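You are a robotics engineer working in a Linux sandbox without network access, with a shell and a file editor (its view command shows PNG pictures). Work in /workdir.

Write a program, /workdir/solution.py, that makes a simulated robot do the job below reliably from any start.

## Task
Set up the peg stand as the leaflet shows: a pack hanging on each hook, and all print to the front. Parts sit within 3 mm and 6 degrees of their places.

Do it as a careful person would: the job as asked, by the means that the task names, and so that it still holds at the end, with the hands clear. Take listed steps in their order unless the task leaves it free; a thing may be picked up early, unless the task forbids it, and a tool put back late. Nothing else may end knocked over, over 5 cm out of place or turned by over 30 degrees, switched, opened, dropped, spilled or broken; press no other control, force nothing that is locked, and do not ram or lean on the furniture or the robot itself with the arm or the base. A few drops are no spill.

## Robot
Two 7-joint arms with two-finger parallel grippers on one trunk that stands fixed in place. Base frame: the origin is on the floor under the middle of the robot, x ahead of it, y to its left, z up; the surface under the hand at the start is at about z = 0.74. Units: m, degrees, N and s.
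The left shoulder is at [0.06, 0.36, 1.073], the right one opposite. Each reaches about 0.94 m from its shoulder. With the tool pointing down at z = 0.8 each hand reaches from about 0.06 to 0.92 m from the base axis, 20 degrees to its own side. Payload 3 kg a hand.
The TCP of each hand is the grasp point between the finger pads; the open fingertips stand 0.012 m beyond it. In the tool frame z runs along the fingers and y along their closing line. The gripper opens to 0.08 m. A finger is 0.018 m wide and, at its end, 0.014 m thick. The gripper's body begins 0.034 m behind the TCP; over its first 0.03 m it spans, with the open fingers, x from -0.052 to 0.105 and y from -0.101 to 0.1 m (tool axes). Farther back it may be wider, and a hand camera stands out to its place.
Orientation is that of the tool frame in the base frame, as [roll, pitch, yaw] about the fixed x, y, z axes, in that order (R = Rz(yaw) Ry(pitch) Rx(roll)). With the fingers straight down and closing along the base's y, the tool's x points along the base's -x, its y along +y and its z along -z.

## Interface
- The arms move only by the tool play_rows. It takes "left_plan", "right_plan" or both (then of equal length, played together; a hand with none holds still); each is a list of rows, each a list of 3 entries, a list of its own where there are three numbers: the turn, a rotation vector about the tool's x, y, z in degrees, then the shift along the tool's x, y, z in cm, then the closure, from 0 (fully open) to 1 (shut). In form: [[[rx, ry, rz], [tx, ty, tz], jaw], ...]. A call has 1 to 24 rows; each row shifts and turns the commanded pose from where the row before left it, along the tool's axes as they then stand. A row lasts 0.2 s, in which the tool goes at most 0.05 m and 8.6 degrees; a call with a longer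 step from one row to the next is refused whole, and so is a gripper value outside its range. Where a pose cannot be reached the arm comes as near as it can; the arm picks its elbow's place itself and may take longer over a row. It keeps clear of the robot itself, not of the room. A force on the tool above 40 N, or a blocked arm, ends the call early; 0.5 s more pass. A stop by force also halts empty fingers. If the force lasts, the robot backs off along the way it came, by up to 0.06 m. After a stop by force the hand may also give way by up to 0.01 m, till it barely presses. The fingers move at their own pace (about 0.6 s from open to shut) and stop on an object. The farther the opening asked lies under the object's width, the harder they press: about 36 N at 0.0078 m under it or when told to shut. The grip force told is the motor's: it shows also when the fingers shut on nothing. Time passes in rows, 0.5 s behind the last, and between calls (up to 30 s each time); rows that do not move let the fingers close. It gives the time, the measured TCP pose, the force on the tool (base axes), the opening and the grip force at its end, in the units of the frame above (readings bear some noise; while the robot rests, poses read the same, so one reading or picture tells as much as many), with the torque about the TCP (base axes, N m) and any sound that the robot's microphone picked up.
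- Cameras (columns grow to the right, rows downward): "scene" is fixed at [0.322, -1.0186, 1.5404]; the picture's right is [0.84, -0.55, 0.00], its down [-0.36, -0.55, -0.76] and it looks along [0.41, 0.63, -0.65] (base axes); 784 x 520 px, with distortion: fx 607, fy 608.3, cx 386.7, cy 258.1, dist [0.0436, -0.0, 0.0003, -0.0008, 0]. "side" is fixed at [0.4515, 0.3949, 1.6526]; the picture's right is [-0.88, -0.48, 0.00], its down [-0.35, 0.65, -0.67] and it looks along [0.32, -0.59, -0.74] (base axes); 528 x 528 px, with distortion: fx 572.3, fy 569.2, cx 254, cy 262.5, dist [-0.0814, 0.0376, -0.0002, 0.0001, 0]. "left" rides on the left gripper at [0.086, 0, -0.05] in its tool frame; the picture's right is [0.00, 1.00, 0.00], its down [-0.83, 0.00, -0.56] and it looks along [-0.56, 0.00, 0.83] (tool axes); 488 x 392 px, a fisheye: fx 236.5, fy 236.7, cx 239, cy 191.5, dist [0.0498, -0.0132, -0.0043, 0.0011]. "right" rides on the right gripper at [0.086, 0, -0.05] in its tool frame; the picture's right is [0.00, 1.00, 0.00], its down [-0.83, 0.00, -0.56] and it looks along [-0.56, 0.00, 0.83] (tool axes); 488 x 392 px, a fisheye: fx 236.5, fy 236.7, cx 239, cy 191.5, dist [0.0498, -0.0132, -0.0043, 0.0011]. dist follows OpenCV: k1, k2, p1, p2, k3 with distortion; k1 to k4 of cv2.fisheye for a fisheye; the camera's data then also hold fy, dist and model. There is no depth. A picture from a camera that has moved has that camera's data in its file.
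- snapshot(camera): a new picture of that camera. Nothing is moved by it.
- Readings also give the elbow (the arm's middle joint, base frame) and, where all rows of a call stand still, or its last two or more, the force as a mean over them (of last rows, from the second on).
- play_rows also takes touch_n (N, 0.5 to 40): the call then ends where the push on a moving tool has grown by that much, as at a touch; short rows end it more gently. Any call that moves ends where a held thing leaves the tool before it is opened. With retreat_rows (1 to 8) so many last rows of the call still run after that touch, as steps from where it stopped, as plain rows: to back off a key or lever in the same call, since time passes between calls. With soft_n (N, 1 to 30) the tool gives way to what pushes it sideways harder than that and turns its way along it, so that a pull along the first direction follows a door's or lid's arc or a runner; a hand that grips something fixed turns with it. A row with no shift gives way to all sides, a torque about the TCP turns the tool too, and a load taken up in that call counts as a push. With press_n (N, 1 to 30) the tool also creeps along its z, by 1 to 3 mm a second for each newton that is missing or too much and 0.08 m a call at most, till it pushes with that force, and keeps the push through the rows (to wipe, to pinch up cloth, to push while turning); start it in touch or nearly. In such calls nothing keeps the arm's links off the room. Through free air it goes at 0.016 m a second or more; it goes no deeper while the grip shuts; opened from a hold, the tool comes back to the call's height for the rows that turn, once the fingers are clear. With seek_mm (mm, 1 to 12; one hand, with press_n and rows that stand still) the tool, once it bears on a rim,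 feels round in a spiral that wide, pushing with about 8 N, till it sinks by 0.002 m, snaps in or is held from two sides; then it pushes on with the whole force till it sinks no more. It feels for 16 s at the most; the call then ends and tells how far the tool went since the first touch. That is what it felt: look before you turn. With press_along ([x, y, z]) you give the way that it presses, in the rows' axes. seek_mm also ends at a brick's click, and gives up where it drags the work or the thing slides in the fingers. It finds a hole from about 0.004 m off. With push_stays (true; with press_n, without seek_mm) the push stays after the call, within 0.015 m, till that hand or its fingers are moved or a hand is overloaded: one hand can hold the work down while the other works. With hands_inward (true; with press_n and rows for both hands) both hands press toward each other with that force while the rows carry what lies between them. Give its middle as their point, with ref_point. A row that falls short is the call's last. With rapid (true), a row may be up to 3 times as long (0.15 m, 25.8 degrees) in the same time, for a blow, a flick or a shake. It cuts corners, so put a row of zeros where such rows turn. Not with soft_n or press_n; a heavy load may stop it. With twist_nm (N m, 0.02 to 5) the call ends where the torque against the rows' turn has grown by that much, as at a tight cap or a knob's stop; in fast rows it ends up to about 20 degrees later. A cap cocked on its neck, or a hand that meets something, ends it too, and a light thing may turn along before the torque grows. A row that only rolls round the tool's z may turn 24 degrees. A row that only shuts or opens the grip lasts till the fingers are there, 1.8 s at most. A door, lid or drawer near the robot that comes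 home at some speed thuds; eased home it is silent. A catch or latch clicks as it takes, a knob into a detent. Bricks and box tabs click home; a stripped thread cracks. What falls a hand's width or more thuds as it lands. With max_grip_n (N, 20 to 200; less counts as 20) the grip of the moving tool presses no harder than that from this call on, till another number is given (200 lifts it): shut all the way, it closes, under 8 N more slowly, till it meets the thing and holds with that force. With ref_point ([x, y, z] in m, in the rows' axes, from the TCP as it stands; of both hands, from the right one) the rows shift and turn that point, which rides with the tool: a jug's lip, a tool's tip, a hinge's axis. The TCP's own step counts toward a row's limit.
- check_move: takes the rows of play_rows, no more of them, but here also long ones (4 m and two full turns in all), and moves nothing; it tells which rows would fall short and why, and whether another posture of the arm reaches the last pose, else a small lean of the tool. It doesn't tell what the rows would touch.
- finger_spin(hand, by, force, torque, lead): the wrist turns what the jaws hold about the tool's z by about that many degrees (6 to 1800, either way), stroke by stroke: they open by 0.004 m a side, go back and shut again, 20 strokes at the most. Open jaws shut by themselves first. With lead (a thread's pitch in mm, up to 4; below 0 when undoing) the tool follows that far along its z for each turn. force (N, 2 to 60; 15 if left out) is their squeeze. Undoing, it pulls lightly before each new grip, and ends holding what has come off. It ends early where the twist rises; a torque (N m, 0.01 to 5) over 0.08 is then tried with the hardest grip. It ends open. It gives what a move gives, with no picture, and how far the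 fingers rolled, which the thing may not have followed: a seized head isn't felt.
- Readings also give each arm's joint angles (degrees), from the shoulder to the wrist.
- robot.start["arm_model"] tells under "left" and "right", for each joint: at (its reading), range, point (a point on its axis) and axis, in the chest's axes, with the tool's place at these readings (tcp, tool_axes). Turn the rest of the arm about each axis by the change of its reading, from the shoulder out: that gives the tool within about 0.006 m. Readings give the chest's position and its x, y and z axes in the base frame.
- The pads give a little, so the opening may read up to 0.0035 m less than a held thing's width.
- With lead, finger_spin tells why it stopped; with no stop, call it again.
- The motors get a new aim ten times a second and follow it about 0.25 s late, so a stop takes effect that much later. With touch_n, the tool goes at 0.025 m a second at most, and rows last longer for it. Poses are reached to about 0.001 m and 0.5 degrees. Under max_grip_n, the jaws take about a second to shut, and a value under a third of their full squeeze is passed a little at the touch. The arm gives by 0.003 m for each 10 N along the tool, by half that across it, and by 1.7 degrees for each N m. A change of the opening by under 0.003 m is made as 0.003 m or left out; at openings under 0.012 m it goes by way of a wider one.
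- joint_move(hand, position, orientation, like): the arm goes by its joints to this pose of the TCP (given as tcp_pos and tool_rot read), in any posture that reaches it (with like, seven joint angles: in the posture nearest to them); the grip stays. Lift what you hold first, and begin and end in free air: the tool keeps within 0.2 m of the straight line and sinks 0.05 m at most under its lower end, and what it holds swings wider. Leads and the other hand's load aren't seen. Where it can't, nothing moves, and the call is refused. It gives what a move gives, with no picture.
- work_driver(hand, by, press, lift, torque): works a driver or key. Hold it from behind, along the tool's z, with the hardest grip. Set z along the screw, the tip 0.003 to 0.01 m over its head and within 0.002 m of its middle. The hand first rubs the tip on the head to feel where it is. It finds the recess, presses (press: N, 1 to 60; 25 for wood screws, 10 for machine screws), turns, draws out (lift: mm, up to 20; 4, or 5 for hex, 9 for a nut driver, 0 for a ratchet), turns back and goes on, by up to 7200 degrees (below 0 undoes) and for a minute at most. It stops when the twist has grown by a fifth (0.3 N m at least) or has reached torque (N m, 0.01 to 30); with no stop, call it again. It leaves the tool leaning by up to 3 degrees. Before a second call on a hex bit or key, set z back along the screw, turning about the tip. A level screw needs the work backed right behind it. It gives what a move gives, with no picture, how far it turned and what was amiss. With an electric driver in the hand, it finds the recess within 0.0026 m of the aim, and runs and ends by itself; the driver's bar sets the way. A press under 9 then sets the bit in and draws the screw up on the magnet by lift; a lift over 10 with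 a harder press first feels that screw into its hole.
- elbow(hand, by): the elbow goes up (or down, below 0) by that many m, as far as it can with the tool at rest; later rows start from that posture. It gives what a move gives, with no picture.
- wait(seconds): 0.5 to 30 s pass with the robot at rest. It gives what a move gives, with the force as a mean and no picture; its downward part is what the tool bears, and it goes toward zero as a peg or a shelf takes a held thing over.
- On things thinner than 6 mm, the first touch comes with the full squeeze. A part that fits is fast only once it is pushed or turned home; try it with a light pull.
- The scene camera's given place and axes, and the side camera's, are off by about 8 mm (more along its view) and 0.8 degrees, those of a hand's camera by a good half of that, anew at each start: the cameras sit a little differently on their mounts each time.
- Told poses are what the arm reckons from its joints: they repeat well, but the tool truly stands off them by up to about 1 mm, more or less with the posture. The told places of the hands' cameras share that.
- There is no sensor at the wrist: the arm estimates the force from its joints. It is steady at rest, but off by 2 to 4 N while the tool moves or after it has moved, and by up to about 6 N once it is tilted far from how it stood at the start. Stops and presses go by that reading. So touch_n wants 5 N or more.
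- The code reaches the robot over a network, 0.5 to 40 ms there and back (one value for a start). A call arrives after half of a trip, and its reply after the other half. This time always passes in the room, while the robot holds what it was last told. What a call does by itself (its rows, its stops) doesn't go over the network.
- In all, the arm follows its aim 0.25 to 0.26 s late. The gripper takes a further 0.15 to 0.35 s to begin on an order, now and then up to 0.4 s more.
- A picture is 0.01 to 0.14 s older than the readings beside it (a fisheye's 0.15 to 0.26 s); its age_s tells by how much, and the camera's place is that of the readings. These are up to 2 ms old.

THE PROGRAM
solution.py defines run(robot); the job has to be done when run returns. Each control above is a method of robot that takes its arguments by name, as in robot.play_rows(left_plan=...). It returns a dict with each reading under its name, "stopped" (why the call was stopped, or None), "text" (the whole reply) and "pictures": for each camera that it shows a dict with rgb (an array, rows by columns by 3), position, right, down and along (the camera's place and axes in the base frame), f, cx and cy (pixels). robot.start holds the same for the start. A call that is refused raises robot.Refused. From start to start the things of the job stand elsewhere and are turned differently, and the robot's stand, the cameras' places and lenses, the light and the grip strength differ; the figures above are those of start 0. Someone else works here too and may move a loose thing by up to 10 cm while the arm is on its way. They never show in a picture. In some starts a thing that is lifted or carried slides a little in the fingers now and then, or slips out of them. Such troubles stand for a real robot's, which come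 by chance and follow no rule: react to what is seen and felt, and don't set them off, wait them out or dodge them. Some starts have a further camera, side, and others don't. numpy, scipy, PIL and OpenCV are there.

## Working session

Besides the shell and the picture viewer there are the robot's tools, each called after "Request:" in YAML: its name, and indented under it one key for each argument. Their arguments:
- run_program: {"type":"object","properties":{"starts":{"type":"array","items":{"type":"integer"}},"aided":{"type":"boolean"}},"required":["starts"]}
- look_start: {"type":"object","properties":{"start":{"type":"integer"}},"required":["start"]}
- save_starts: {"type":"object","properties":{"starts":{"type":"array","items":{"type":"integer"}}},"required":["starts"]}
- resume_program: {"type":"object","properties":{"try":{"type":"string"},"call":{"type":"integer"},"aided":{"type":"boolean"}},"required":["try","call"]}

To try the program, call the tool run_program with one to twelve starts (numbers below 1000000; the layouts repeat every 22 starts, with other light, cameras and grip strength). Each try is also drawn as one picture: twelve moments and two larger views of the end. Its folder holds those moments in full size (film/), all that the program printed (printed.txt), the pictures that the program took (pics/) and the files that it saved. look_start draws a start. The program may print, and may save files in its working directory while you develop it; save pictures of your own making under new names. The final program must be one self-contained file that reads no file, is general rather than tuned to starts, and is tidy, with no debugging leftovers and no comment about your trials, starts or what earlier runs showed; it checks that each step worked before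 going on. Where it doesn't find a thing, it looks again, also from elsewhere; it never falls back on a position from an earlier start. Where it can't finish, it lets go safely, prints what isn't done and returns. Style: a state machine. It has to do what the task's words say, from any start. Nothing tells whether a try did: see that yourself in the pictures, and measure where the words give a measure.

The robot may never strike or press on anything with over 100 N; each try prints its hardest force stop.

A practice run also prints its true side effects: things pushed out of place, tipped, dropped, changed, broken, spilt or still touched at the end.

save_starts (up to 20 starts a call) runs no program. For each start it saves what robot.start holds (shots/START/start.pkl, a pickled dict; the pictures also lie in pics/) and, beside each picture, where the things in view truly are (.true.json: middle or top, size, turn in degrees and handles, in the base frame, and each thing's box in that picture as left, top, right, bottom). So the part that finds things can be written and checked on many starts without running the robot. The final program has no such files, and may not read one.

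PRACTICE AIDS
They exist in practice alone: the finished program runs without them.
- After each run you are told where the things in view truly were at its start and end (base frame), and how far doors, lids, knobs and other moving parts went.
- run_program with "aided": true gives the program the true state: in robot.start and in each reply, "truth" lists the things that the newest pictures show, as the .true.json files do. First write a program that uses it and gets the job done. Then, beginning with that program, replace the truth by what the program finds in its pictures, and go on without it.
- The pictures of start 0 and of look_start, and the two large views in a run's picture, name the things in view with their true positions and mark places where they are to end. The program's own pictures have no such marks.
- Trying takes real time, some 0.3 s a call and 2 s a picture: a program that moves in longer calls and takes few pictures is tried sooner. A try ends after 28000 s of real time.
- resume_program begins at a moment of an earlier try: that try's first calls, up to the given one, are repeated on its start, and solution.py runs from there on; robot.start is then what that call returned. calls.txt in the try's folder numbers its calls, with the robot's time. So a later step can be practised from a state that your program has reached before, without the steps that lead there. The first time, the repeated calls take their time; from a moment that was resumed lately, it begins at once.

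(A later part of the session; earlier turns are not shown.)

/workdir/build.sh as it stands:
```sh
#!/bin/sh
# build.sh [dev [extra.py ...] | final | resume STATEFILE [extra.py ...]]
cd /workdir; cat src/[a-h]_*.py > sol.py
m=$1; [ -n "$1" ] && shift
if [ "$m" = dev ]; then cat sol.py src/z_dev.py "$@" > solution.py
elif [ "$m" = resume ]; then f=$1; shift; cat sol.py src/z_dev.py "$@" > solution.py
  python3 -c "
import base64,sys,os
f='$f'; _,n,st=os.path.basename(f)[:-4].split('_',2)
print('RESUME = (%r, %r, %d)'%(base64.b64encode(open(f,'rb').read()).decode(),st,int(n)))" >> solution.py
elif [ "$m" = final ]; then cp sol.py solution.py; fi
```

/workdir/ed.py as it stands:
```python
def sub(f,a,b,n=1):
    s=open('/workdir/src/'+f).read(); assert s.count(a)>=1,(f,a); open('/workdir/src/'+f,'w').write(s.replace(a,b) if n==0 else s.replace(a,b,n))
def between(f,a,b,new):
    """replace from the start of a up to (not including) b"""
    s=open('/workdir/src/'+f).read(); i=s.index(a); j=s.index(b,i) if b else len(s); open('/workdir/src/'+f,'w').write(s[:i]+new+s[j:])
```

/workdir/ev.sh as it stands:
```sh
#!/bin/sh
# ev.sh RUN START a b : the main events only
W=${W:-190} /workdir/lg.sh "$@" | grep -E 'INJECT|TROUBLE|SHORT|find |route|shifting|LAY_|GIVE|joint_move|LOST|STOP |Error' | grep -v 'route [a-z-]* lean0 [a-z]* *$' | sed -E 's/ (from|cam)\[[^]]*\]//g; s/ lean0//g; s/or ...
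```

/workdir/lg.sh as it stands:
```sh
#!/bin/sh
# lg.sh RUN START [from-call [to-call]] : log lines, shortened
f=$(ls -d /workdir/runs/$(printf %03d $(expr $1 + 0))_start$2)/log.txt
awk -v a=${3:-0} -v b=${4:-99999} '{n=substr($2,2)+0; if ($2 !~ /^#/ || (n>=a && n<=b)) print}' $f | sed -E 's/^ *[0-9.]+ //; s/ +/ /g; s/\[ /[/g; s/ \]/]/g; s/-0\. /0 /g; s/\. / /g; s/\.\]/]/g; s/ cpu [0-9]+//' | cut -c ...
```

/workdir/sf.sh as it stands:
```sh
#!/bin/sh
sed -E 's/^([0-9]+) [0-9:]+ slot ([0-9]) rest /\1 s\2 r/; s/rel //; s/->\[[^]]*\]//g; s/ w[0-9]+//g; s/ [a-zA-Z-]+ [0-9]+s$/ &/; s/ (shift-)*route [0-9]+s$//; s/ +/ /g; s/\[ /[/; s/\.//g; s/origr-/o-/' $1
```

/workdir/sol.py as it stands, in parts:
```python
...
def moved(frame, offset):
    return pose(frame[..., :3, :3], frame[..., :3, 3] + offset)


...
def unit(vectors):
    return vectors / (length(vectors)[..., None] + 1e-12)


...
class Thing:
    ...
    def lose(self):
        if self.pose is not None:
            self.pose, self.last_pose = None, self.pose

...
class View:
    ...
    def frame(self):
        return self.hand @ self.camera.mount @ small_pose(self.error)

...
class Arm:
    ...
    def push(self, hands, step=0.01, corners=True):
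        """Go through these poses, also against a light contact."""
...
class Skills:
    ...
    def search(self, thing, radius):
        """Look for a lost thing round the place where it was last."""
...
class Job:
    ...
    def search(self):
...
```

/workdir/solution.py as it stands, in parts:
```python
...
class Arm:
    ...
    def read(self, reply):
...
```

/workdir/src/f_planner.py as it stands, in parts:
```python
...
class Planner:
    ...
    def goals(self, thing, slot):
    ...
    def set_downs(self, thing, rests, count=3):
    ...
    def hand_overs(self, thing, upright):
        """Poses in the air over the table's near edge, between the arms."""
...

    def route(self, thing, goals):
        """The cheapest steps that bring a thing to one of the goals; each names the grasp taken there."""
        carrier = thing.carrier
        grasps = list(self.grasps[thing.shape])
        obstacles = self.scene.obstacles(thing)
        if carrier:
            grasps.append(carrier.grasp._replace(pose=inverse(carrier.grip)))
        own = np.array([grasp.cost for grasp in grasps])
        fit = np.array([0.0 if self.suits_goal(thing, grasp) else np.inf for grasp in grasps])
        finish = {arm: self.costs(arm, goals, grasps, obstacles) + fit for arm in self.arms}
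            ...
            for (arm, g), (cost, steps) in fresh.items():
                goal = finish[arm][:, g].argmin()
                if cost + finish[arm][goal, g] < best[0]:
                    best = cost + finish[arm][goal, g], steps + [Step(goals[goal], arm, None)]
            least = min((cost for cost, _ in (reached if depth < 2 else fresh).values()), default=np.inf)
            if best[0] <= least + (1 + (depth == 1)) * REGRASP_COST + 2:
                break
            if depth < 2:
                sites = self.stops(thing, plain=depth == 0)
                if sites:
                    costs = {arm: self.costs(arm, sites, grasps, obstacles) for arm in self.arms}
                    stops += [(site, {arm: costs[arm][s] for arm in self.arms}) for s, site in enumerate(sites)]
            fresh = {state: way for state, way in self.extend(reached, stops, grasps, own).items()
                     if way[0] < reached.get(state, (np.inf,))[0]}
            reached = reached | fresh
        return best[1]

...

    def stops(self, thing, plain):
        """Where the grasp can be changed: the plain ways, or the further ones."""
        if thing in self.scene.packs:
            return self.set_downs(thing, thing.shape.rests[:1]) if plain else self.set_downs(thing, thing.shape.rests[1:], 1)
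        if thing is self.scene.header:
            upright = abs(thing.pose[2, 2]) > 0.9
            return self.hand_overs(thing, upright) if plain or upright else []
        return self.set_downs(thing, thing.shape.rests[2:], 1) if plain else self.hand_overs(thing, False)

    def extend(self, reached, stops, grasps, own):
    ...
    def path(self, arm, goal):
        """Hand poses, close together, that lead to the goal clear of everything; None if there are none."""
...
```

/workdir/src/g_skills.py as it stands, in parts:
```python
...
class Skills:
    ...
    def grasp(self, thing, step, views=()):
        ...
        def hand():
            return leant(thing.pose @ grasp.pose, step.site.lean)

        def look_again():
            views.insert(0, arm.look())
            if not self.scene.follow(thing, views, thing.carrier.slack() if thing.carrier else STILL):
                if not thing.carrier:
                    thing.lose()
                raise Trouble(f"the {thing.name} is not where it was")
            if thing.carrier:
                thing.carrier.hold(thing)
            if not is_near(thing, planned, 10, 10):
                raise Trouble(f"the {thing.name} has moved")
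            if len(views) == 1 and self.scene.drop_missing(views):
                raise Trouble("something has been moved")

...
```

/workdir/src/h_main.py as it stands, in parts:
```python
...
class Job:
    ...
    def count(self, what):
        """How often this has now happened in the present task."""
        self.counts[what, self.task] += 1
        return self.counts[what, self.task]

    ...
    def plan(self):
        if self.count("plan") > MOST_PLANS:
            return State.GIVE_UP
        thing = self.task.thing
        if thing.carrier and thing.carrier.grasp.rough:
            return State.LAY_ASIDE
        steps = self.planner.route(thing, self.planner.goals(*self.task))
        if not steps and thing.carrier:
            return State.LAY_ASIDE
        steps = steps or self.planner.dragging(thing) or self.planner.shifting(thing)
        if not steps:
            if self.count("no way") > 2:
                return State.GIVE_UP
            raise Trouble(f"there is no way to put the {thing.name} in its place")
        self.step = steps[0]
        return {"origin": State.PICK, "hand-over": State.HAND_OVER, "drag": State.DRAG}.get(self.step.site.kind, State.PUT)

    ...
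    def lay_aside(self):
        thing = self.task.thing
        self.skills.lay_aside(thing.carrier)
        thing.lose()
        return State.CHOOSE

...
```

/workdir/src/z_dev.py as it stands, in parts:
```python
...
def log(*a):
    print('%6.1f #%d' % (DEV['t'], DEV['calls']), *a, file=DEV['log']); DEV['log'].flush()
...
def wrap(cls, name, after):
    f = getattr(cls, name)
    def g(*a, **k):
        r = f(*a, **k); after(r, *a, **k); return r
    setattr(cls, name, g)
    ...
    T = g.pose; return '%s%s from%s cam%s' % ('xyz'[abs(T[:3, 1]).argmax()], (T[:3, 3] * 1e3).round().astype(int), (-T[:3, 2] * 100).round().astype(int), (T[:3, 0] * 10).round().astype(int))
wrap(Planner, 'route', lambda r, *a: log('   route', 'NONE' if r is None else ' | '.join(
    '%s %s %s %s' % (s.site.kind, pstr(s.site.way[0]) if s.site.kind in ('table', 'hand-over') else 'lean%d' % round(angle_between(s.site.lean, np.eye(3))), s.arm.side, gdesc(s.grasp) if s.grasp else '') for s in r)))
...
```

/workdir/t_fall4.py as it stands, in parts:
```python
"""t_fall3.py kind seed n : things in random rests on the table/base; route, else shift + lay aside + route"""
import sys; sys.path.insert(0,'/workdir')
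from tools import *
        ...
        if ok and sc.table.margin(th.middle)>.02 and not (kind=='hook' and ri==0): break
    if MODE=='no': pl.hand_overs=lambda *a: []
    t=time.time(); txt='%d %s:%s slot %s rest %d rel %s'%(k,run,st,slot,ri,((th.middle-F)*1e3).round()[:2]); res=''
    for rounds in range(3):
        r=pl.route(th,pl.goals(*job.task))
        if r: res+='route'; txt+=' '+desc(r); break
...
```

```bash
cd /workdir && cat > tmp/e.py <<'EOF'
import sys; sys.path.insert(0,'/workdir')
from ed import *
sub('f_planner.py','''    def route(self, thing, goals):
''','''    def route(self, thing, goals, last_resort=False):
''')
sub('f_planner.py','self.stops(thing, plain=depth == 0)','self.stops(thing, depth == 0, last_resort)')
sub('f_planner.py','''    def stops(self, thing, plain):
        """Where the grasp can be changed: the plain ways, or the further ones."""
''','''    def stops(self, thing, plain, last_resort):
        """Where the grasp can be changed: the plain ways, or the further ones. A hook that fell from a hand-over would bounce far."""
''')
sub('f_planner.py','''        return self.set_downs(thing, thing.shape.rests[2:], 1) if plain else self.hand_overs(thing, False)
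''','''        if last_resort and not plain:
            return self.hand_overs(thing, False)
        return self.set_downs(thing, thing.shape.rests[2:], 1 if plain else 4)
''')
sub('h_main.py','''        steps = self.planner.route(thing, self.planner.goals(*self.task))
''','''        steps = self.planner.route(thing, self.planner.goals(*self.task), last_resort=self.counts["laid aside", self.task] >= 2)
''')
sub('h_main.py','''        self.skills.lay_aside(thing.carrier)
        thing.lose()
''','''        self.count("laid aside")
        self.skills.lay_aside(thing.carrier)
        thing.lose()
''')
sub('z_dev.py',"wrap(Planner, 'route', lambda r, *a: log(","wrap(Planner, 'route', lambda r, *a, **k: log(")
EOF
python3 tmp/e.py; ./build.sh
sed -i -e "s/    if MODE=='no': pl.hand_overs=lambda \*a: \[\]//" -e "s/r=pl.route(th,pl.goals(\*job.task))/r=pl.route(th,pl.goals(*job.task),rounds>=2)/" -e "s/for rounds in range(3)/for rounds in range(4)/" t_fall4.py
(timeout 570 python3 t_fall4.py hook 3 45 yes > tmp/o0.txt 2>&1 & timeout 570 python3 t_fall4.py hook 4 45 no > tmp/o1.txt 2>&1; wait); paste -d'|' <(./sf.sh tmp/o0.txt) <(./sf.sh tmp/o1.txt)
```

```text
0 s0 r1 [-153 123] shiftr shiftr o-handl-rackr-barr |0 s2 r4 [-45 -104] shiftr shiftr o-tablr-handl-handr-rackr-barr 
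1 s2 r1 [-240 405] shiftr shiftr shiftr shiftr shift-shift-shift-shift- 93s|1 s0 r1 [-80 -51] shiftr shiftr o-handl-rackr-barr 
2 s0 r4 [-234 253] o-tablr-barr |2 s1 r1 [-145 95] shiftr shiftr o-handl-rackr-barr 
3 s0 r3 [-54 -32] o-tablr-rackr-barr |3 s2 r4 [-166 402] shiftr shiftr o-handl-handr-barr 
4 s0 r4 [-154 282] o-tablr-rackr-barr |4 s0 r3 [-213 134] o-rackr-rackr-rackr-barr 
5 s0 r2 [-161 123] o-tablr-rackr-barr |5 s1 r1 [-170 -22] shiftr shiftr o-handl-rackr-barr 
6 s0 r3 [-182 347] o-tablr-rackr-barr |6 s1 r4 [-197 245] o-tablr-barr 
7 s1 r4 [-199 335] o-rackr-barr |7 s0 r3 [-168 -53] shiftr shiftr o-rackr-rackr-rackr-barr 
8 s2 r3 [-82 -119] o-tablr-barr |8 s2 r4 [-63 68] o-tablr-rackr-barr 
9 s0 r2 [-181 131] o-rackr-barr |9 s0 r1 [-133 318] shiftr shiftr o-handl-rackr-barr 
10 s1 r4 [-98 -28] shiftr o-tablr-barr |10 s2 r1 [-170 404] shiftr shiftr shiftr shiftr shift-shift-shift-shift- 74s
11 s2 r4 [-104 60] shiftr shiftr o-tablr-handl-handr-rackr-barr |11 s1 r4 [-79 -89] shiftr o-tablr-barr 
12 s0 r3 [-106 148] shiftr o-rackr-rackr-rackr-barr |12 s2 r2 [-173 211] o-rackr-barr 
13 s0 r2 [-85 74] o-tablr-barr |13 s1 r3 [-227 -22] o-rackr-barr 
14 s1 r1 [-58 74] shiftr shiftr shiftr o-handl-rackr-barr |14 s1 r4 [-218 231] o-rackr-barr 
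15 s1 r2 [-221 162] o-rackr-barr |15 s1 r3 [-211 246] o-tablr-barr 
16 s2 r3 [-144 45] o-tablr-barr |16 s1 r3 [-138 66] o-rackr-rackr-barr 
17 s1 r1 [-152 72] shiftr shiftr o-handl-handr-barr |17 s0 r4 [-182 87] o-tablr-rackr-barr 
18 s0 r2 [-211 10] o-tablr-rackr-barr |18 s1 r3 [-140 362] o-tablr-barr 
19 s0 r1 [-133 384] shiftr shiftr o-handl-rackr-barr |19 s1 r2 [-70 45] shiftr o-rackr-barr 
20 s1 r3 [-133 352] shiftr o-rackr-barr |20 s1 r1 [-82 -102] shiftr shiftr o-handl-rackr-barr 
21 s1 r4 [-193 231] o-tablr-barr |21 s0 r4 [-194 155] o-tablr-rackr-barr 
22 s0 r1 [-99 26] shiftr shiftr o-handl-rackr-barr |22 s0 r3 [-164 297] o-tablr-rackr-barr 
23 s2 r2 [-83 144] o-tablr-rackr-barr |23 s2 r2 [-166 11] o-rackr-barr 
24 s0 r2 [-65 172] shiftr o-rackr-barr |24 s0 r2 [-108 -102] o-rackr-barr 
25 s0 r2 [-128 230] shiftr o-rackr-barr |25 s2 r3 [-236 400] o-tablr-barr 
26 s1 r3 [-48 -73] shiftr o-tablr-rackr-rackr-barr |26 s1 r4 [-180 74] o-rackr-barr 
27 s2 r2 [-208 128] shiftr o-rackr-barr |27 s0 r3 [-188 361] shiftr o-tablr-rackr-rackr-rackr-barr 
28 s2 r2 [-78 97] shiftr o-rackr-barr |28 s1 r1 [-132 232] shiftr shiftr o-handl-rackr-barr 
29 s1 r2 [-184 355] shiftr o-rackr-barr |29 s2 r3 [-75 -22] o-barr 
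30 s1 r4 [-157 256] o-tablr-rackr-barr |30 s1 r4 [-219 346] o-barr 
31 s0 r3 [-173 98] shiftr o-tablr-rackr-rackr-rackr-barr |31 s2 r1 [-181 120] shiftr shiftr shiftr shiftr shift-shift-shift-shift- 96s
32 s0 r1 [-238 336] shiftr shiftr o-handl-rackr-barr |32 s1 r2 [-138 388] shiftr o-tablr-rackr-barr 
|33 s1 r4 [-97 28] o-tablr-rackr-barr 
```

```bash
cd /workdir && cat > tmp/s.py <<'EOF'
import glob,re,numpy as np,collections,pickle
R=collections.defaultdict(list)
for f in sorted(glob.glob('/workdir/runs/02[1-5]_start*/log.txt')):
    L=open(f).readlines()
    for i,l in enumerate(L):
        if ' PICK (' in l or ' HAND_OVER (' in l:
            E=[]
            for m in L[i+1:]:
                if re.search(r'#\d+ [A-Z]{3,}',m): break
                e=re.search(r'follow .*?\[(\d+).*True.*ERR \[(.*?)\]',m)
                if e: E.append(np.array(e.group(2).split(),float)); n=int(e.group(1))
            if len(E)>=3:
                try: d=pickle.load(open(f[:-7]+'v%03d.pkl'%n,'rb'))
                except Exception: continue
                s=d['hand'][:3,:3]@np.array([-.086,0,.05]); s/=np.linalg.norm(s)
                new=E[-1]-s*(s@(E[-1]-E[-2]))
                R[l.split()[2],l.split("'")[1].split()[-1]].append([np.linalg.norm(e) for e in (E[-2],E[-1],new)])
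for k,v in sorted(R.items()):
    v=np.array(v); print(k,len(v),'rms',np.sqrt((v**2).mean(0)).round(2),'max',v.max(0).round(1))
EOF
python3 tmp/s.py
```

```text
('HAND_OVER', 'header') 44 rms [4.44 3.72 4.7 ] max [16.5 10.6 15.2]
('HAND_OVER', 'hook') 10 rms [3.66 3.33 3.65] max [8.7 8.2 8.7]
('PICK', 'header') 52 rms [2.84 3.12 3.22] max [ 8.6 14.3 14. ]
('PICK', 'hook') 158 rms [1.38 1.81 1.41] max [3.2 8.5 3.1]
('PICK', 'pack') 209 rms [1.47 1.5  1.5 ] max [3.5 3.1 3.4]
```

```bash
cd /workdir && cat > tmp/e.py <<'EOF'
import sys; sys.path.insert(0,'/workdir')
from ed import *
sub('g_skills.py','''        look_again()
        arm.push([hand()])
''','''        aimed = hand()[:3, 3]
        look_again()
        if thing in self.scene.hooks:  # between the fingers a hook shows too little of itself to tell its distance
            sight = unit(aimed - views[0].frame[:3, 3])
            thing.pose = moved(thing.pose, sight * (sight @ (aimed - hand()[:3, 3])))
        arm.push([hand()])
''')
EOF
python3 tmp/e.py; ./build.sh; W=200 ./lg.sh 025 66 335 400 | grep -v -E "follow|measure" | tail -22;  W=200 ./lg.sh 025 73 530 600 | grep -v -E "follow|measure" | tail -22
```

```text
#336 track header [90, 91] True moved [0.2 0.1 -0.7 0.2 -0.1 0] ERR [0.9 -0.5 0.9] yaw -0.1 tilt 0.3/0
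#336 header in seat [0.1 -0.4 21 0.1 -0.2 -0.1]
#339 feel right True left [0.8 -1.1 12.1 0.6 0 -0.1] F [2.5 -0.7 -0.6]
#343 track header [92, 93] True moved [0.1 0.9 0.4 0.5 -0.2 0.1] ERR [0.7 -1.3 0.4] yaw -0.1 tilt 1.1/1
#343 header in seat [0.7 0.6 11.7 1.1 -0.3 -0]
#349 track header [94, 95] True moved [0.3 0.7 0.1 0.6 -0.4 -0.1] ERR [0.9 -0.1 0.1] yaw -0.1 tilt 0.7/0
#349 header in seat [0.8 0.1 -0.4 0 -0.7 -0.1]
#351 CHECK ('header', None)
#363 CHOOSE ('header', None)
#363 REVIEW ('header', None)
#369 FINISH ('header', None)
#370 END [('red pack', array([0.1, 0.1, 1 , -0.1, -0.1, 0.3])), ('blue pack', array([-0.5, -0.3, 0.8, -0.2, 0 , -0.1])), ('yellow pack', array([0.3, 0.3, 0.7, -0.1, 0.1, -0.2])), ('header', array([0.3
#531 track header [134, 135] True moved [0.1 0.7 -0.5 0.5 0 0.3] ERR [0.4 0.4 1.7] yaw 0.0 tilt 0.7/1
#535 track header [136, 137] True moved [0.1 -0.3 -0.9 0 0.1 0] ERR [0.6 0.2 0.8] yaw 0.0 tilt 0.6/1
#535 header in seat [-0.2 1.1 36.1 0.7 0 0.2]
#541 track header [138, 139] True moved [0.1 0 -0.4 0.3 0 0] ERR [1 -0.8 0.9] yaw -0.0 tilt 0.4/1
#541 header in seat [-0.2 -0.2 21.5 0.4 -0.2 0.3]
#544 feel right True left [-0.3 0.4 2.1 -0.1 -0.1 -0] F [0.6 -0.9 2.9]
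#548 track header [140, 141] True moved [0 0.2 -0.2 0.1 0.1 0.2] ERR [0.1 0.1 0.8] yaw -0.1 tilt 0.1/0
#548 header in seat [0.1 0.9 0.4 0 0.1 0.2]
#550 CHECK ('header', None)
#561 CHOOSE ('header', None)
#561 REVIEW ('header', None)
#567 FINISH ('header', None)
#568 END [('red pack', array([-1.1, -0.6, 1.1, 0 , 0.2, -0.8])), ('blue pack', array([-0.3, -0.8, 0.9, -0.5, 0 , -0.2])), ('yellow pack', array([0 , -0.2, 0 , -0.6, 0.6, 0.2])), ('header', array([0.3,
```

```bash
cd /workdir && cat src/x_inject.py tmp/x.py
```

```text
# ---- practice: let things fall on purpose, to try the recovery
CHANCE = dict(hook=1.0, pack=0.0, header=0.0); STOP_AFTER = None; SEED = 0
_play0 = Arm._play
def _play(arm, rows, **o):
    th = arm.held
    if th is None or arm.other.held: return _play0(arm, rows, **o)
    sc = DEV['job'].scene; rng = DEV.setdefault('rng', np.random.default_rng(int(abs(arm.camera.focal[0]) * 1000) + SEED)); plans = DEV.setdefault('plans', {})
    kind = th.name.split()[-1]; key = (kind, DEV['job'].task.slot)
    if key not in plans:
        u = rng.random()
        plans[key] = None if rng.random() > CHANCE[kind] else ['way', rng.uniform(0.05, {'header': 1.0}.get(kind, 0.6))] if u < {'hook': .15, 'pack': .4, 'header': .6}[kind] else \
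            ['x', rng.uniform(-130, -5 if kind != 'pack' else -70)] if u < .6 or kind != 'hook' else ['z', rng.uniform(25, 46)]
    p = plans[key]
    if p is None: return _play0(arm, rows, **o)
    T = arm.pose
    for k, (r, t, c) in enumerate(rows):
        T = T @ pose(turn(np.array(r) * DEG), np.array(t) / 100); x, y, z = (inverse(sc.frame.pose) @ T @ arm.grip)[:3, 3] * 1e3
        if p[0] == 'way': p[1] -= length(np.array(t)) / 100
        near = DEV.get('staged') == key and abs(y) < 100
        if x < -125 and abs(y) < 100 and z > 30: DEV['staged'] = key
        if p[0] == 'way' and p[1] < 0 or p[0] == 'x' and near and x > p[1] or p[0] == 'z' and near and x > -8 and z - BAR_TOP < p[1]:
            plans[key] = None; log('INJECT', th.name, p[0], np.round([x, y, z]))
            side = arm.side + '_plan'; still = [0, 0, 0]
            arm.robot.play_rows(**{side: rows[:k + 1]}, **o)
            arm.robot.play_rows(**{side: [[still, still, max(0, 1 - (arm.width + 0.012) / 0.08)]] * 5})
            real = arm.robot.play_rows
            arm.robot.play_rows = lambda **k: (arm.robot.__dict__.pop('play_rows'), dict(real(**k), stopped='left the tool'))[1]
            return _play0(arm, [[still, still, max(0, 1 - (arm.width + 0.012) / 0.08)]])
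    return _play0(arm, rows, **o)
Arm._play = _play
def _at_plan(job):
    if STOP_AFTER and STOP_AFTER(job): log('STOPPED FOR PRACTICE'); raise SystemError('stop')
DEV['at_plan'] = _at_plan
CHANCE = dict(hook=0.15, pack=0.6, header=1.0); SEED = 1
```

```bash
cd /workdir && cat > tmp/x.py <<'EOF'
CHANCE = dict(hook=0.7, pack=0, header=0); SEED = 2
STOP_AFTER = lambda job: 'pack' in job.task.thing.name
EOF
./build.sh dev src/x_inject.py tmp/x.py && python3 -c "import ast;ast.parse(open('solution.py').read())"
```

```text
(no output)
```

Request:
run_program:
  starts: [74,75,76,77,78,79,80,81]
  aided: true

```text
start 74: the program ran to its end; ended at 676 s after 450 calls; force stops 1, the hardest at 40 N; side effects: none; picture: runs/026_start74/film.png
truly, at the start (base frame, m): display hook middle [0.68, 0.215, 0.785], turned -90.0 degrees; pack of hair pins middle [0.804, -0.52, 0.793], turned -131.0 degrees; display hook middle [0.68, 0.15, 0.785], turned -90.0 degrees; pack of hair ties middle [0.616, -0.091, 0.793], turned -146.0 degrees; display hook middle [0.68, 0.085, 0.785], turned -90.0 degrees; pack of hair clips middle [0.881, -0.31, 0.793], turned 105.0 degrees; header board middle [0.845, 0.18, 0.781], turned -90.0 degrees; peg stand frame middle [0.76, -0.15, 0.848], turned -90.0 degrees
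truly, at the end (base frame, m): display hook middle [0.77, -0.066, 0.899], turned -90.0 degrees; pack of hair pins middle [0.804, -0.52, 0.793], turned -131.0 degrees; display hook middle [0.77, -0.15, 0.899], turned -90.0 degrees; pack of hair ties middle [0.615, -0.092, 0.793], turned -144.0 degrees; display hook middle [0.77, -0.234, 0.9], turned -90.0 degrees; pack of hair clips middle [0.881, -0.31, 0.793], turned 105.0 degrees; header board middle [0.845, 0.18, 0.781], turned -90.0 degrees; peg stand frame middle [0.76, -0.15, 0.848], turned -90.0 degrees
PUT: the hook slipped out of the fingers
PUT: the hook slipped out of the fingers
PICK: the hook has moved
 run
    job = DEV['job'] = Job(spy); job.run()
                                 ~~~~~~~^^
  File "solution.py", line 2170, in run
    state = getattr(self, state.name.lower())()
  File "solution.py", line 2446, in g
    if name == 'plan' and DEV.get('at_plan'): DEV['at_plan'](job)
                                              ~~~~~~~~~~~~~~^^^^^
  File "solution.py", line 2497, in _at_plan
    if STOP_AFTER and STOP_AFTER(job): log('STOPPED FOR PRACTICE'); raise SystemError('stop')
                                                                    ^^^^^^^^^^^^^^^^^^^^^^^^^
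SystemError: stop

start 75: the program ran to its end; ended at 328 s after 209 calls; force stops 0; side effects: none; picture: runs/026_start75/film.png
truly, at the start (base frame, m): display hook middle [0.68, 0.115, 0.785], turned -90.0 degrees; pack of hair pins middle [0.726, -0.688, 0.793], turned 149.0 degrees; display hook middle [0.68, 0.05, 0.785], turned -90.0 degrees; pack of hair ties middle [0.726, -0.481, 0.793], turned 107.0 degrees; display hook middle [0.68, -0.015, 0.785], turned -90.0 degrees; pack of hair clips middle [0.651, -0.611, 0.793], turned -151.0 degrees; header board middle [0.845, 0.08, 0.781], turned -90.0 degrees; peg stand frame middle [0.76, -0.25, 0.848], turned -90.0 degrees
truly, at the end (base frame, m): display hook middle [0.77, -0.165, 0.899], turned -90.0 degrees; pack of hair pins middle [0.726, -0.688, 0.793], turned 149.0 degrees; display hook middle [0.77, -0.25, 0.9], turned -90.0 degrees; pack of hair ties middle [0.726, -0.481, 0.793], turned 107.0 degrees; display hook middle [0.77, -0.334, 0.9], turned -90.0 degrees; pack of hair clips middle [0.651, -0.611, 0.793], turned -151.0 degrees; header board middle [0.845, 0.08, 0.781], turned -90.0 degrees; peg stand frame middle [0.76, -0.25, 0.848], turned -90.0 degrees
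PUT: the hook slipped out of the fingers
PUT: the hook slipped out of the fingers
 run
    job = DEV['job'] = Job(spy); job.run()
                                 ~~~~~~~^^
  File "solution.py", line 2170, in run
    state = getattr(self, state.name.lower())()
  File "solution.py", line 2446, in g
    if name == 'plan' and DEV.get('at_plan'): DEV['at_plan'](job)
                                              ~~~~~~~~~~~~~~^^^^^
  File "solution.py", line 2497, in _at_plan
    if STOP_AFTER and STOP_AFTER(job): log('STOPPED FOR PRACTICE'); raise SystemError('stop')
                                                                    ^^^^^^^^^^^^^^^^^^^^^^^^^
SystemError: stop

start 76: the program ran to its end; ended at 508 s after 320 calls; force stops 0; side effects: none; picture: runs/026_start76/film.png
truly, at the start (base frame, m): display hook middle [0.68, 0.115, 0.785], turned -90.0 degrees; pack of hair pins middle [0.632, -0.496, 0.793], turned -39.0 degrees; display hook middle [0.68, 0.05, 0.785], turned -90.0 degrees; pack of hair ties middle [0.564, -0.216, 0.793], turned 95.0 degrees; display hook middle [0.68, -0.015, 0.785], turned -90.0 degrees; pack of hair clips middle [0.579, -0.423, 0.793], turned -3.0 degrees; header board middle [0.845, 0.08, 0.781], turned -90.0 degrees; peg stand frame middle [0.76, -0.25, 0.848], turned -90.0 degrees
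truly, at the end (base frame, m): display hook middle [0.77, -0.249, 0.9], turned -90.0 degrees; pack of hair pins middle [0.632, -0.496, 0.793], turned -39.0 degrees; display hook middle [0.77, -0.165, 0.9], turned -90.0 degrees; pack of hair ties middle [0.564, -0.216, 0.793], turned 95.0 degrees; display hook middle [0.77, -0.334, 0.9], turned -90.0 degrees; pack of hair clips middle [0.579, -0.423, 0.793], turned -3.0 degrees; header board middle [0.845, 0.08, 0.781], turned -90.0 degrees; peg stand frame middle [0.76, -0.25, 0.848], turned -90.0 degrees
PUT: the hook slipped out of the fingers
PUT: the hook slipped out of the fingers
 run
    job = DEV['job'] = Job(spy); job.run()
                                 ~~~~~~~^^
  File "solution.py", line 2170, in run
    state = getattr(self, state.name.lower())()
  File "solution.py", line 2446, in g
    if name == 'plan' and DEV.get('at_plan'): DEV['at_plan'](job)
                                              ~~~~~~~~~~~~~~^^^^^
  File "solution.py", line 2497, in _at_plan
    if STOP_AFTER and STOP_AFTER(job): log('STOPPED FOR PRACTICE'); raise SystemError('stop')
                                                                    ^^^^^^^^^^^^^^^^^^^^^^^^^
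SystemError: stop

start 77: the program ran to its end; ended at 518 s after 309 calls; force stops 0; side effects: none; picture: runs/026_start77/film.png
truly, at the start (base frame, m): display hook middle [0.68, 0.115, 0.785], turned -90.0 degrees; pack of hair pins middle [0.736, -0.46, 0.793], turned 40.0 degrees; display hook middle [0.68, 0.05, 0.785], turned -90.0 degrees; pack of hair ties middle [0.716, -0.715, 0.793], turned -17.0 degrees; display hook middle [0.68, -0.015, 0.785], turned -90.0 degrees; pack of hair clips middle [0.81, -0.527, 0.793], turned -163.0 degrees; header board middle [0.845, 0.08, 0.781], turned -90.0 degrees; peg stand frame middle [0.76, -0.25, 0.848], turned -90.0 degrees
truly, at the end (base frame, m): display hook middle [0.808, -0.146, 0.791], turned -61.0 degrees; pack of hair pins middle [0.736, -0.46, 0.793], turned 40.0 degrees; display hook middle [0.77, -0.25, 0.9], turned -90.0 degrees; pack of hair ties middle [0.716, -0.715, 0.793], turned -17.0 degrees; display hook middle [0.77, -0.335, 0.9], turned -90.0 degrees; pack of hair clips middle [0.81, -0.527, 0.793], turned -163.0 degrees; header board middle [0.845, 0.08, 0.781], turned -90.0 degrees
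PUT: the hook slipped out of the fingers
PICK: the fingers met something on the way to the hook
PUT: the hook slipped out of the fingers
PLAN: there is no way to put the hook in its place
PLAN: there is no way to put the hook in its place
Not in place: hook, red pack, blue pack, yellow pack, header

start 78: the program ran to its end; ended at 650 s after 414 calls; force stops 0; side effects: none; picture: runs/026_start78/film.png
truly, at the start (base frame, m): display hook middle [0.73, 0.115, 0.785], turned -90.0 degrees; pack of hair pins middle [0.791, -0.532, 0.793], turned 144.0 degrees; display hook middle [0.73, 0.05, 0.785], turned -90.0 degrees; pack of hair ties middle [0.608, -0.57, 0.793], turned 163.0 degrees; display hook middle [0.73, -0.015, 0.785], turned -90.0 degrees; pack of hair clips middle [0.667, -0.464, 0.793], turned 28.0 degrees; header board middle [0.895, 0.08, 0.781], turned -90.0 degrees; peg stand frame middle [0.81, -0.25, 0.848], turned -90.0 degrees
truly, at the end (base frame, m): display hook middle [0.82, -0.25, 0.9], turned -90.0 degrees; pack of hair pins middle [0.791, -0.532, 0.793], turned 144.0 degrees; display hook middle [0.82, -0.164, 0.9], turned -90.0 degrees; pack of hair ties middle [0.608, -0.57, 0.793], turned 163.0 degrees; display hook middle [0.82, -0.335, 0.899], turned -90.0 degrees; pack of hair clips middle [0.667, -0.464, 0.793], turned 28.0 degrees; header board middle [0.895, 0.08, 0.781], turned -90.0 degrees; peg stand frame middle [0.81, -0.25, 0.848], turned -90.0 degrees; leaflet middle [1.065, -0.518, 0.873], turned -98.0 degrees
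PUT: the hook slipped out of the fingers
PICK: the hook is not where it was
PICK: the hook is not where it was
PUT: the hook slipped out of the fingers
PICK: the hook has moved
 run
    job = DEV['job'] = Job(spy); job.run()
                                 ~~~~~~~^^
  File "solution.py", line 2170, in run
    state = getattr(self, state.name.lower())()
  File "solution.py", line 2446, in g
    if name == 'plan' and DEV.get('at_plan'): DEV['at_plan'](job)
                                              ~~~~~~~~~~~~~~^^^^^
  File "solution.py", line 2497, in _at_plan
    if STOP_AFTER and STOP_AFTER(job): log('STOPPED FOR PRACTICE'); raise SystemError('stop')
                                                                    ^^^^^^^^^^^^^^^^^^^^^^^^^
SystemError: stop

start 79: the program ran to its end; ended at 529 s after 330 calls; force stops 0; side effects: none; picture: runs/026_start79/film.png
truly, at the start (base frame, m): display hook middle [0.68, 0.165, 0.785], turned -90.0 degrees; pack of hair pins middle [0.811, -0.478, 0.793], turned 90.0 degrees; display hook middle [0.68, 0.1, 0.785], turned -90.0 degrees; pack of hair ties middle [0.62, -0.14, 0.793], turned 62.0 degrees; display hook middle [0.68, 0.035, 0.785], turned -90.0 degrees; pack of hair clips middle [0.652, -0.55, 0.793], turned 1.0 degrees; header board middle [0.845, 0.13, 0.781], turned -90.0 degrees; peg stand frame middle [0.76, -0.2, 0.848], turned -90.0 degrees
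truly, at the end (base frame, m): display hook middle [0.77, -0.115, 0.899], turned -90.0 degrees; pack of hair pins middle [0.811, -0.478, 0.793], turned 90.0 degrees; display hook middle [0.77, -0.2, 0.9], turned -91.0 degrees; pack of hair ties middle [0.62, -0.14, 0.793], turned 62.0 degrees; display hook middle [0.77, -0.285, 0.9], turned -90.0 degrees; pack of hair clips middle [0.652, -0.55, 0.793], turned 1.0 degrees; header board middle [0.845, 0.13, 0.781], turned -90.0 degrees; peg stand frame middle [0.76, -0.2, 0.848], turned -90.0 degrees
PUT: the hook slipped out of the fingers
PICK: the fingers met something on the way to the hook
PUT: the hook slipped out of the fingers
 run
    job = DEV['job'] = Job(spy); job.run()
                                 ~~~~~~~^^
  File "solution.py", line 2170, in run
    state = getattr(self, state.name.lower())()
  File "solution.py", line 2446, in g
    if name == 'plan' and DEV.get('at_plan'): DEV['at_plan'](job)
                                              ~~~~~~~~~~~~~~^^^^^
  File "solution.py", line 2497, in _at_plan
    if STOP_AFTER and STOP_AFTER(job): log('STOPPED FOR PRACTICE'); raise SystemError('stop')
                                                                    ^^^^^^^^^^^^^^^^^^^^^^^^^
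SystemError: stop

start 80: the program ran to its end; ended at 506 s after 316 calls; force stops 0; side effects: none; picture: runs/026_start80/film.png
truly, at the start (base frame, m): display hook middle [0.68, 0.115, 0.785], turned -90.0 degrees; pack of hair pins middle [0.68, -0.64, 0.793], turned 78.0 degrees; display hook middle [0.68, 0.05, 0.785], turned -90.0 degrees; pack of hair ties middle [0.705, -0.564, 0.793], turned 48.0 degrees; display hook middle [0.68, -0.015, 0.785], turned -90.0 degrees; pack of hair clips middle [0.813, -0.632, 0.793], turned -79.0 degrees; header board middle [0.845, 0.08, 0.781], turned -90.0 degrees; peg stand frame middle [0.76, -0.25, 0.848], turned -90.0 degrees
truly, at the end (base frame, m): display hook middle [0.77, -0.165, 0.899], turned -90.0 degrees; pack of hair pins middle [0.68, -0.64, 0.793], turned 78.0 degrees; display hook middle [0.77, -0.25, 0.9], turned -90.0 degrees; pack of hair ties middle [0.705, -0.564, 0.793], turned 48.0 degrees; display hook middle [0.77, -0.335, 0.9], turned -90.0 degrees; pack of hair clips middle [0.813, -0.632, 0.793], turned -79.0 degrees; header board middle [0.845, 0.08, 0.781], turned -90.0 degrees; peg stand frame middle [0.76, -0.25, 0.848], turned -90.0 degrees
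PUT: the hook slipped out of the fingers
PUT: the hook has slid in the fingers
PUT: the hook slipped out of the fingers
 run
    job = DEV['job'] = Job(spy); job.run()
                                 ~~~~~~~^^
  File "solution.py", line 2170, in run
    state = getattr(self, state.name.lower())()
  File "solution.py", line 2446, in g
    if name == 'plan' and DEV.get('at_plan'): DEV['at_plan'](job)
                                              ~~~~~~~~~~~~~~^^^^^
  File "solution.py", line 2497, in _at_plan
    if STOP_AFTER and STOP_AFTER(job): log('STOPPED FOR PRACTICE'); raise SystemError('stop')
                                                                    ^^^^^^^^^^^^^^^^^^^^^^^^^
SystemError: stop

start 81: the program ran to its end; ended at 648 s after 412 calls; force stops 0; side effects: none; picture: runs/026_start81/film.png
truly, at the start (base frame, m): display hook middle [0.68, 0.065, 0.785], turned -90.0 degrees; pack of hair pins middle [0.725, -0.533, 0.793], turned -33.0 degrees; display hook middle [0.68, 0.0, 0.785], turned -90.0 degrees; pack of hair ties middle [0.563, -0.444, 0.793], turned -107.0 degrees; display hook middle [0.68, -0.065, 0.785], turned -90.0 degrees; pack of hair clips middle [0.602, -0.538, 0.793], turned -74.0 degrees; header board middle [0.845, 0.03, 0.781], turned -90.0 degrees; peg stand frame middle [0.76, -0.3, 0.848], turned -90.0 degrees
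truly, at the end (base frame, m): display hook middle [0.77, -0.3, 0.9], turned -90.0 degrees; pack of hair pins middle [0.725, -0.533, 0.793], turned -33.0 degrees; display hook middle [0.77, -0.215, 0.9], turned -90.0 degrees; pack of hair ties middle [0.563, -0.444, 0.793], turned -107.0 degrees; display hook middle [0.77, -0.385, 0.9], turned -90.0 degrees; pack of hair clips middle [0.602, -0.538, 0.793], turned -74.0 degrees; header board middle [0.845, 0.03, 0.781], turned -90.0 degrees; peg stand frame middle [0.76, -0.3, 0.848], turned -90.0 degrees
PUT: the hook slipped out of the fingers
PICK: the hook is not where it was
PUT: the hook slipped out of the fingers
 run
    job = DEV['job'] = Job(spy); job.run()
                                 ~~~~~~~^^
  File "solution.py", line 2170, in run
    state = getattr(self, state.name.lower())()
  File "solution.py", line 2446, in g
    if name == 'plan' and DEV.get('at_plan'): DEV['at_plan'](job)
                                              ~~~~~~~~~~~~~~^^^^^
  File "solution.py", line 2497, in _at_plan
    if STOP_AFTER and STOP_AFTER(job): log('STOPPED FOR PRACTICE'); raise SystemError('stop')
                                                                    ^^^^^^^^^^^^^^^^^^^^^^^^^
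SystemError: stop
```

```bash
cd /workdir && for s in 74 77 78 79 81; do echo == $s; W=215 ./ev.sh 026 $s 30 | grep -v -E "Error|slipped|LOST" | sed -E 's/\[[0-9, ]+\] \[/[/' | cut -c1-175; done
```

```text
== 74
#73 route o R x[0 -6 22] | bar R 
#102 INJECT hook z [-2 0 198]
#117 find hook [1.12, 0.73, 0.64] DIM (0.799 -0.149 0.906)[-0.1 -0.9 -0.1] ERR [-0.1 0.6 2.4] yaw -0.1 tilt 0.9/1
#123 find hook [1.15, 0.52, 0.46] DIM (0.799 -0.149 0.906)[0.1 -0.9 -0.1] ERR [-0.5 0.4 2.2] yaw -0.1 tilt 0.9/1
#123 route o R x[0 -9 22] | bar R 
#140 INJECT hook x [0 85 211]
#142 STOP R F [-0.8, 0.8, 2.0] ['heard: thud']
#153 find hook [1.28, 1.19, 1.18] (0.651 -0.081 0.757)[73.8 -8 -6.7] ERR [1.7 -0.4 2] yaw -86.7 tilt 74.0/90
#153 route NONE
#153 shifting ('right', '(0.649 -0.047 0.760)[-180 -45 -90]', 'w 6', 'x[-6 13 -32]')
#162 TROUBLE the hook has moved
#169 route NONE
#169 shifting ('right', '(0.583 -0.054 0.757)[180 -45 -0]', 'w 1', 'z[-70 8 -18]')
#184 LAY_ASIDE ('hook', 0)
#200 find hook [1.68, 1.68, 0.93] (0.655 -0.417 0.750)[90.1 0.1 70.8] ERR [-0.5 0.3 0.5] yaw -86.2 tilt 90.1/90
#200 route o R x[0 13 -1] | table (0.639 -0.421 0.749)[90 0 0] R x[0 9 22] | rack R y[-2 0 24] | rack lea
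#215 route table (0.639 -0.421 0.749)[90 0 0] R x[0 9 22] | rack R y[-2 0 24] | rack R y[0 0 21] | rack
#229 route o R x[0 9 22] | rack R y[-2 0 24] | rack R y[0 0 21] | rack R x[0 7 20] from[0 -
#245 route rack R y[-2 0 24] | rack R y[0 0 21] | rack R x[0 7 20] | bar R 
#281 route o R y[-2 0 24] | rack R y[0 0 21] | rack R x[0 7 20] | bar R 
#297 route rack R y[0 0 21] | rack R x[0 7 20] | bar R 
#326 route o R y[0 0 21] | rack R x[0 7 20] | bar R 
#343 route rack R x[0 7 20] | bar R 
#399 route o R x[0 7 20] | bar R 
#440 STOP R  18 (right hand): the force on the tool passed its limit at 40 N (the readings are from after the stop); the command F [0.6, 1.6, 3.9] []
== 77
#72 route o R x[0 2 22] | bar R 
#101 INJECT hook z [-2 0 198]
#103 STOP R F [0.4, 0.5, 3.4] ['heard: thud']
#116 find hook [1.64, 0.7, 0.64] (0.658 -0.280 0.750)[-89.9 0 -10.8] ERR [0.4 -0.2 0.1] yaw 86.2 tilt 89.9/90
#116 route o R x[0 -9 22] | rack R x[0 2 22] | bar R 
#127 TROUBLE the fingers met something on the way to the hook
#134 route o R x[0 -13 -1] | table (0.598 -0.558 0.749)[-90 0 150] R x[0 -9 22] | rack R x[0 2 22] | 
#149 route table (0.598 -0.558 0.749)[-90 0 150] R x[0 -9 22] | rack R x[0 2 22] | bar R 
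#165 route o R x[0 -9 22] | rack R x[0 2 22] | bar R 
#182 route rack R x[0 2 22] | bar R 
#213 route o R x[0 2 22] | bar R 
#265 route o R x[0 -6 22] | bar R 
#282 INJECT hook x [-28 86 211]
#284 STOP R F [0.1, -1.2, 3.5] ['heard: thud']
#295 find hook [1.65, 1.63, 1.37] (0.812 -0.143 0.760)[136.2 89.9 165.8] ERR [0 0.3 -0.7] yaw 136.8 tilt 90.1/90
#295 route NONE
#295 shifting None
#295 TROUBLE there is no way to put the hook in its place
#301 route NONE
#301 shifting None
#301 TROUBLE there is no way to put the hook in its place
#307 route NONE
#307 shifting None
#307 GIVE_UP ('hook', 0)
== 78
#73 route o R x[0 -6 22] | bar R 
#102 INJECT hook z [-2 0 199]
#104 STOP R F [0.6, -0.1, 0.2] ['heard: thud']
#117 find hook [1.72, 1.72, 0.99] (0.668 -0.247 0.750)[-90.1 0.1 -45.1] ERR [-1.7 -0.3 0.5] yaw 86.9 tilt 90.1/90
#117 route o R x[0 -10 21] | table (0.643 0.274 0.749)[-90 0 90] R x[0 -9 22] | bar R 
#133 route table (0.643 0.274 0.749)[-90 0 90] R x[0 -9 22] | bar R 
#149 route o R x[0 -5 22] | bar R 
#197 route o R x[0 -9 22] | bar R 
#211 TROUBLE the hook is not where it was
#222 find hook [1.23, 0.49, 0.46] (0.643 0.266 0.751)[-90.1 0.3 110.8] ERR [0.2 -1 1.2] yaw 85.8 tilt 90.1/90
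#222 route o R x[0 -9 22] | bar R 
#237 TROUBLE the hook is not where it was
#248 find hook [1.22, 0.49, 0.45] (0.643 0.266 0.751)[-90.1 0.2 110.9] ERR [-0.1 -1.1 1.2] yaw 85.9 tilt 90.1/90
#248 route o R x[0 -9 22] | rack R x[0 -6 22] | bar R 
#266 route rack R x[0 -6 22] | bar R 
#300 route o R x[0 -6 22] | bar R 
#318 INJECT hook x [0 85 212]
#331 find hook [0.64, 0.39, 0.38] DIM (0.840 -0.162 0.923)[-14.6 -5.8 1.6] ERR [-9.2 6.4 11.8] yaw 2.6 tilt 15.6/22
#338 find hook [0.73, 0.63, 0.63] DIM (0.845 -0.164 0.921)[-16.4 -4.4 0.6] ERR [-3.7 4.7 10.3] yaw 1.6 tilt 16.9/22
#338 route o R x[0 -6 22] | bar R 
#350 TROUBLE the hook has moved
#357 route o R x[0 -5 22] | bar R 
== 79
#73 route o R x[0 -6 22] | bar R 
#102 INJECT hook z [-2 0 199]
#104 STOP R F [-3.4, 0.9, 0.0] ['heard: thud']
#117 find hook [1.81, 1.81, 0.9] (0.697 -0.238 0.763)[90 -0.1 138.7] ERR [-0.8 0.7 -1] yaw -112.3 tilt 90.0/90
#117 route o R x[0 10 -16] | table (0.614 -0.426 0.749)[90 0 0] R x[0 13 -11] | table (0.605 -0.413 0.749)[90 0 180] R x[0 9 22] from[
#129 TROUBLE the fingers met something on the way to the hook
#136 route o R x[0 10 -16] | table (0.614 -0.426 0.749)[90 0 0] R x[0 13 -11] | table (0.605 -0.413 0.749)[90 0 180] R x[0 9 22] from[
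#151 route table (0.614 -0.426 0.749)[90 0 0] R x[0 13 -11] | table (0.605 -0.413 0.749)[90 0 180] R x[0 9 22] | rack R x[0 -2 22] from[0 5
#161 route o R x[0 13 -1] | table (0.605 -0.413 0.749)[90 0 180] R x[0 9 22] | rack R x[0 -2 22] | bar le
#177 route table (0.605 -0.413 0.749)[90 0 180] R x[0 9 22] | rack R x[0 -2 22] | bar R 
#193 route o R x[0 9 22] | rack R x[0 -2 22] | bar R 
#210 route rack R x[0 -2 22] | bar R 
#240 route o R x[0 -2 22] | bar R 
#293 route o R x[0 -5 22] | bar R 
#311 INJECT hook x [-1 85 211]
#324 find hook [0.67, 0.63, 0.61] DIM (0.794 -0.114 0.919)[0.1 0.7 -7.8] ERR [-5.7 5 16] yaw -7.8 tilt 0.7/1
#330 find hook [1.1, 0.81, 0.64] DIM (0.799 -0.115 0.906)[0.4 -0.3 0.9] ERR [-0.9 -0.4 2.1] yaw 0.9 tilt 0.5/1
== 81
#74 route o R x[0 2 22] | bar R 
#103 INJECT hook z [-2 0 198]
#118 find hook [1.7, 1.7, 0.9] (0.638 -0.287 0.750)[90.1 0 97.2] ERR [-0.7 0.4 0.2] yaw -86.8 tilt 90.1/90
#118 route o R x[0 14 -6] | table (0.635 -0.707 0.749)[90 0 -30] R x[0 9 22] | rack R x[0 -2 22] | bar l
#134 route table (0.635 -0.707 0.749)[90 0 -30] R x[0 9 22] | rack R x[0 -2 22] | bar R 
#145 route o R x[0 2 22] | bar R 
#191 route o R x[0 9 22] | rack R x[0 7 20] | bar R 
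#198 TROUBLE the hook is not where it was
#207 find hook [1.64, 1.64, 1.49] (0.602 -0.776 0.750)[90 -0.1 -22.2] ERR [0.6 0.6 0.2] yaw -87.2 tilt 90.0/90
#207 route o R x[0 9 22] | rack R x[0 7 20] | bar R 
#224 route rack R x[0 7 20] | bar R 
#255 route o R x[0 7 20] | bar R 
#273 INJECT hook x [-27 84 212]
#275 STOP R F [-1.4, 3.8, 0.3] ['heard: thud']
#286 find hook [1.65, 1.65, 1.46] (0.806 -0.218 0.760)[84.7 89.9 83.7] ERR [-0.6 0.1 -1] yaw 84.7 tilt 90.0/90
#286 route NONE
#286 shifting ('right', '(0.781 -0.216 0.814)[180 -55 -15]', 'w 2', 'y[-54 1 -25]')
#302 LAY_ASIDE ('hook', 0)
#316 find hook [1.61, 1.61, 1.57] (0.611 -0.229 0.747)[108.6 89.8 17.1] ERR [-0.4 0.7 0.7] yaw 108.1 tilt 90.1/90
#316 route o R y[-9 0 17] | rack R x[0 2 22] | bar R 
#331 route rack R x[0 2 22] | bar R 
#360 route o R x[0 2 22] | bar R 
```

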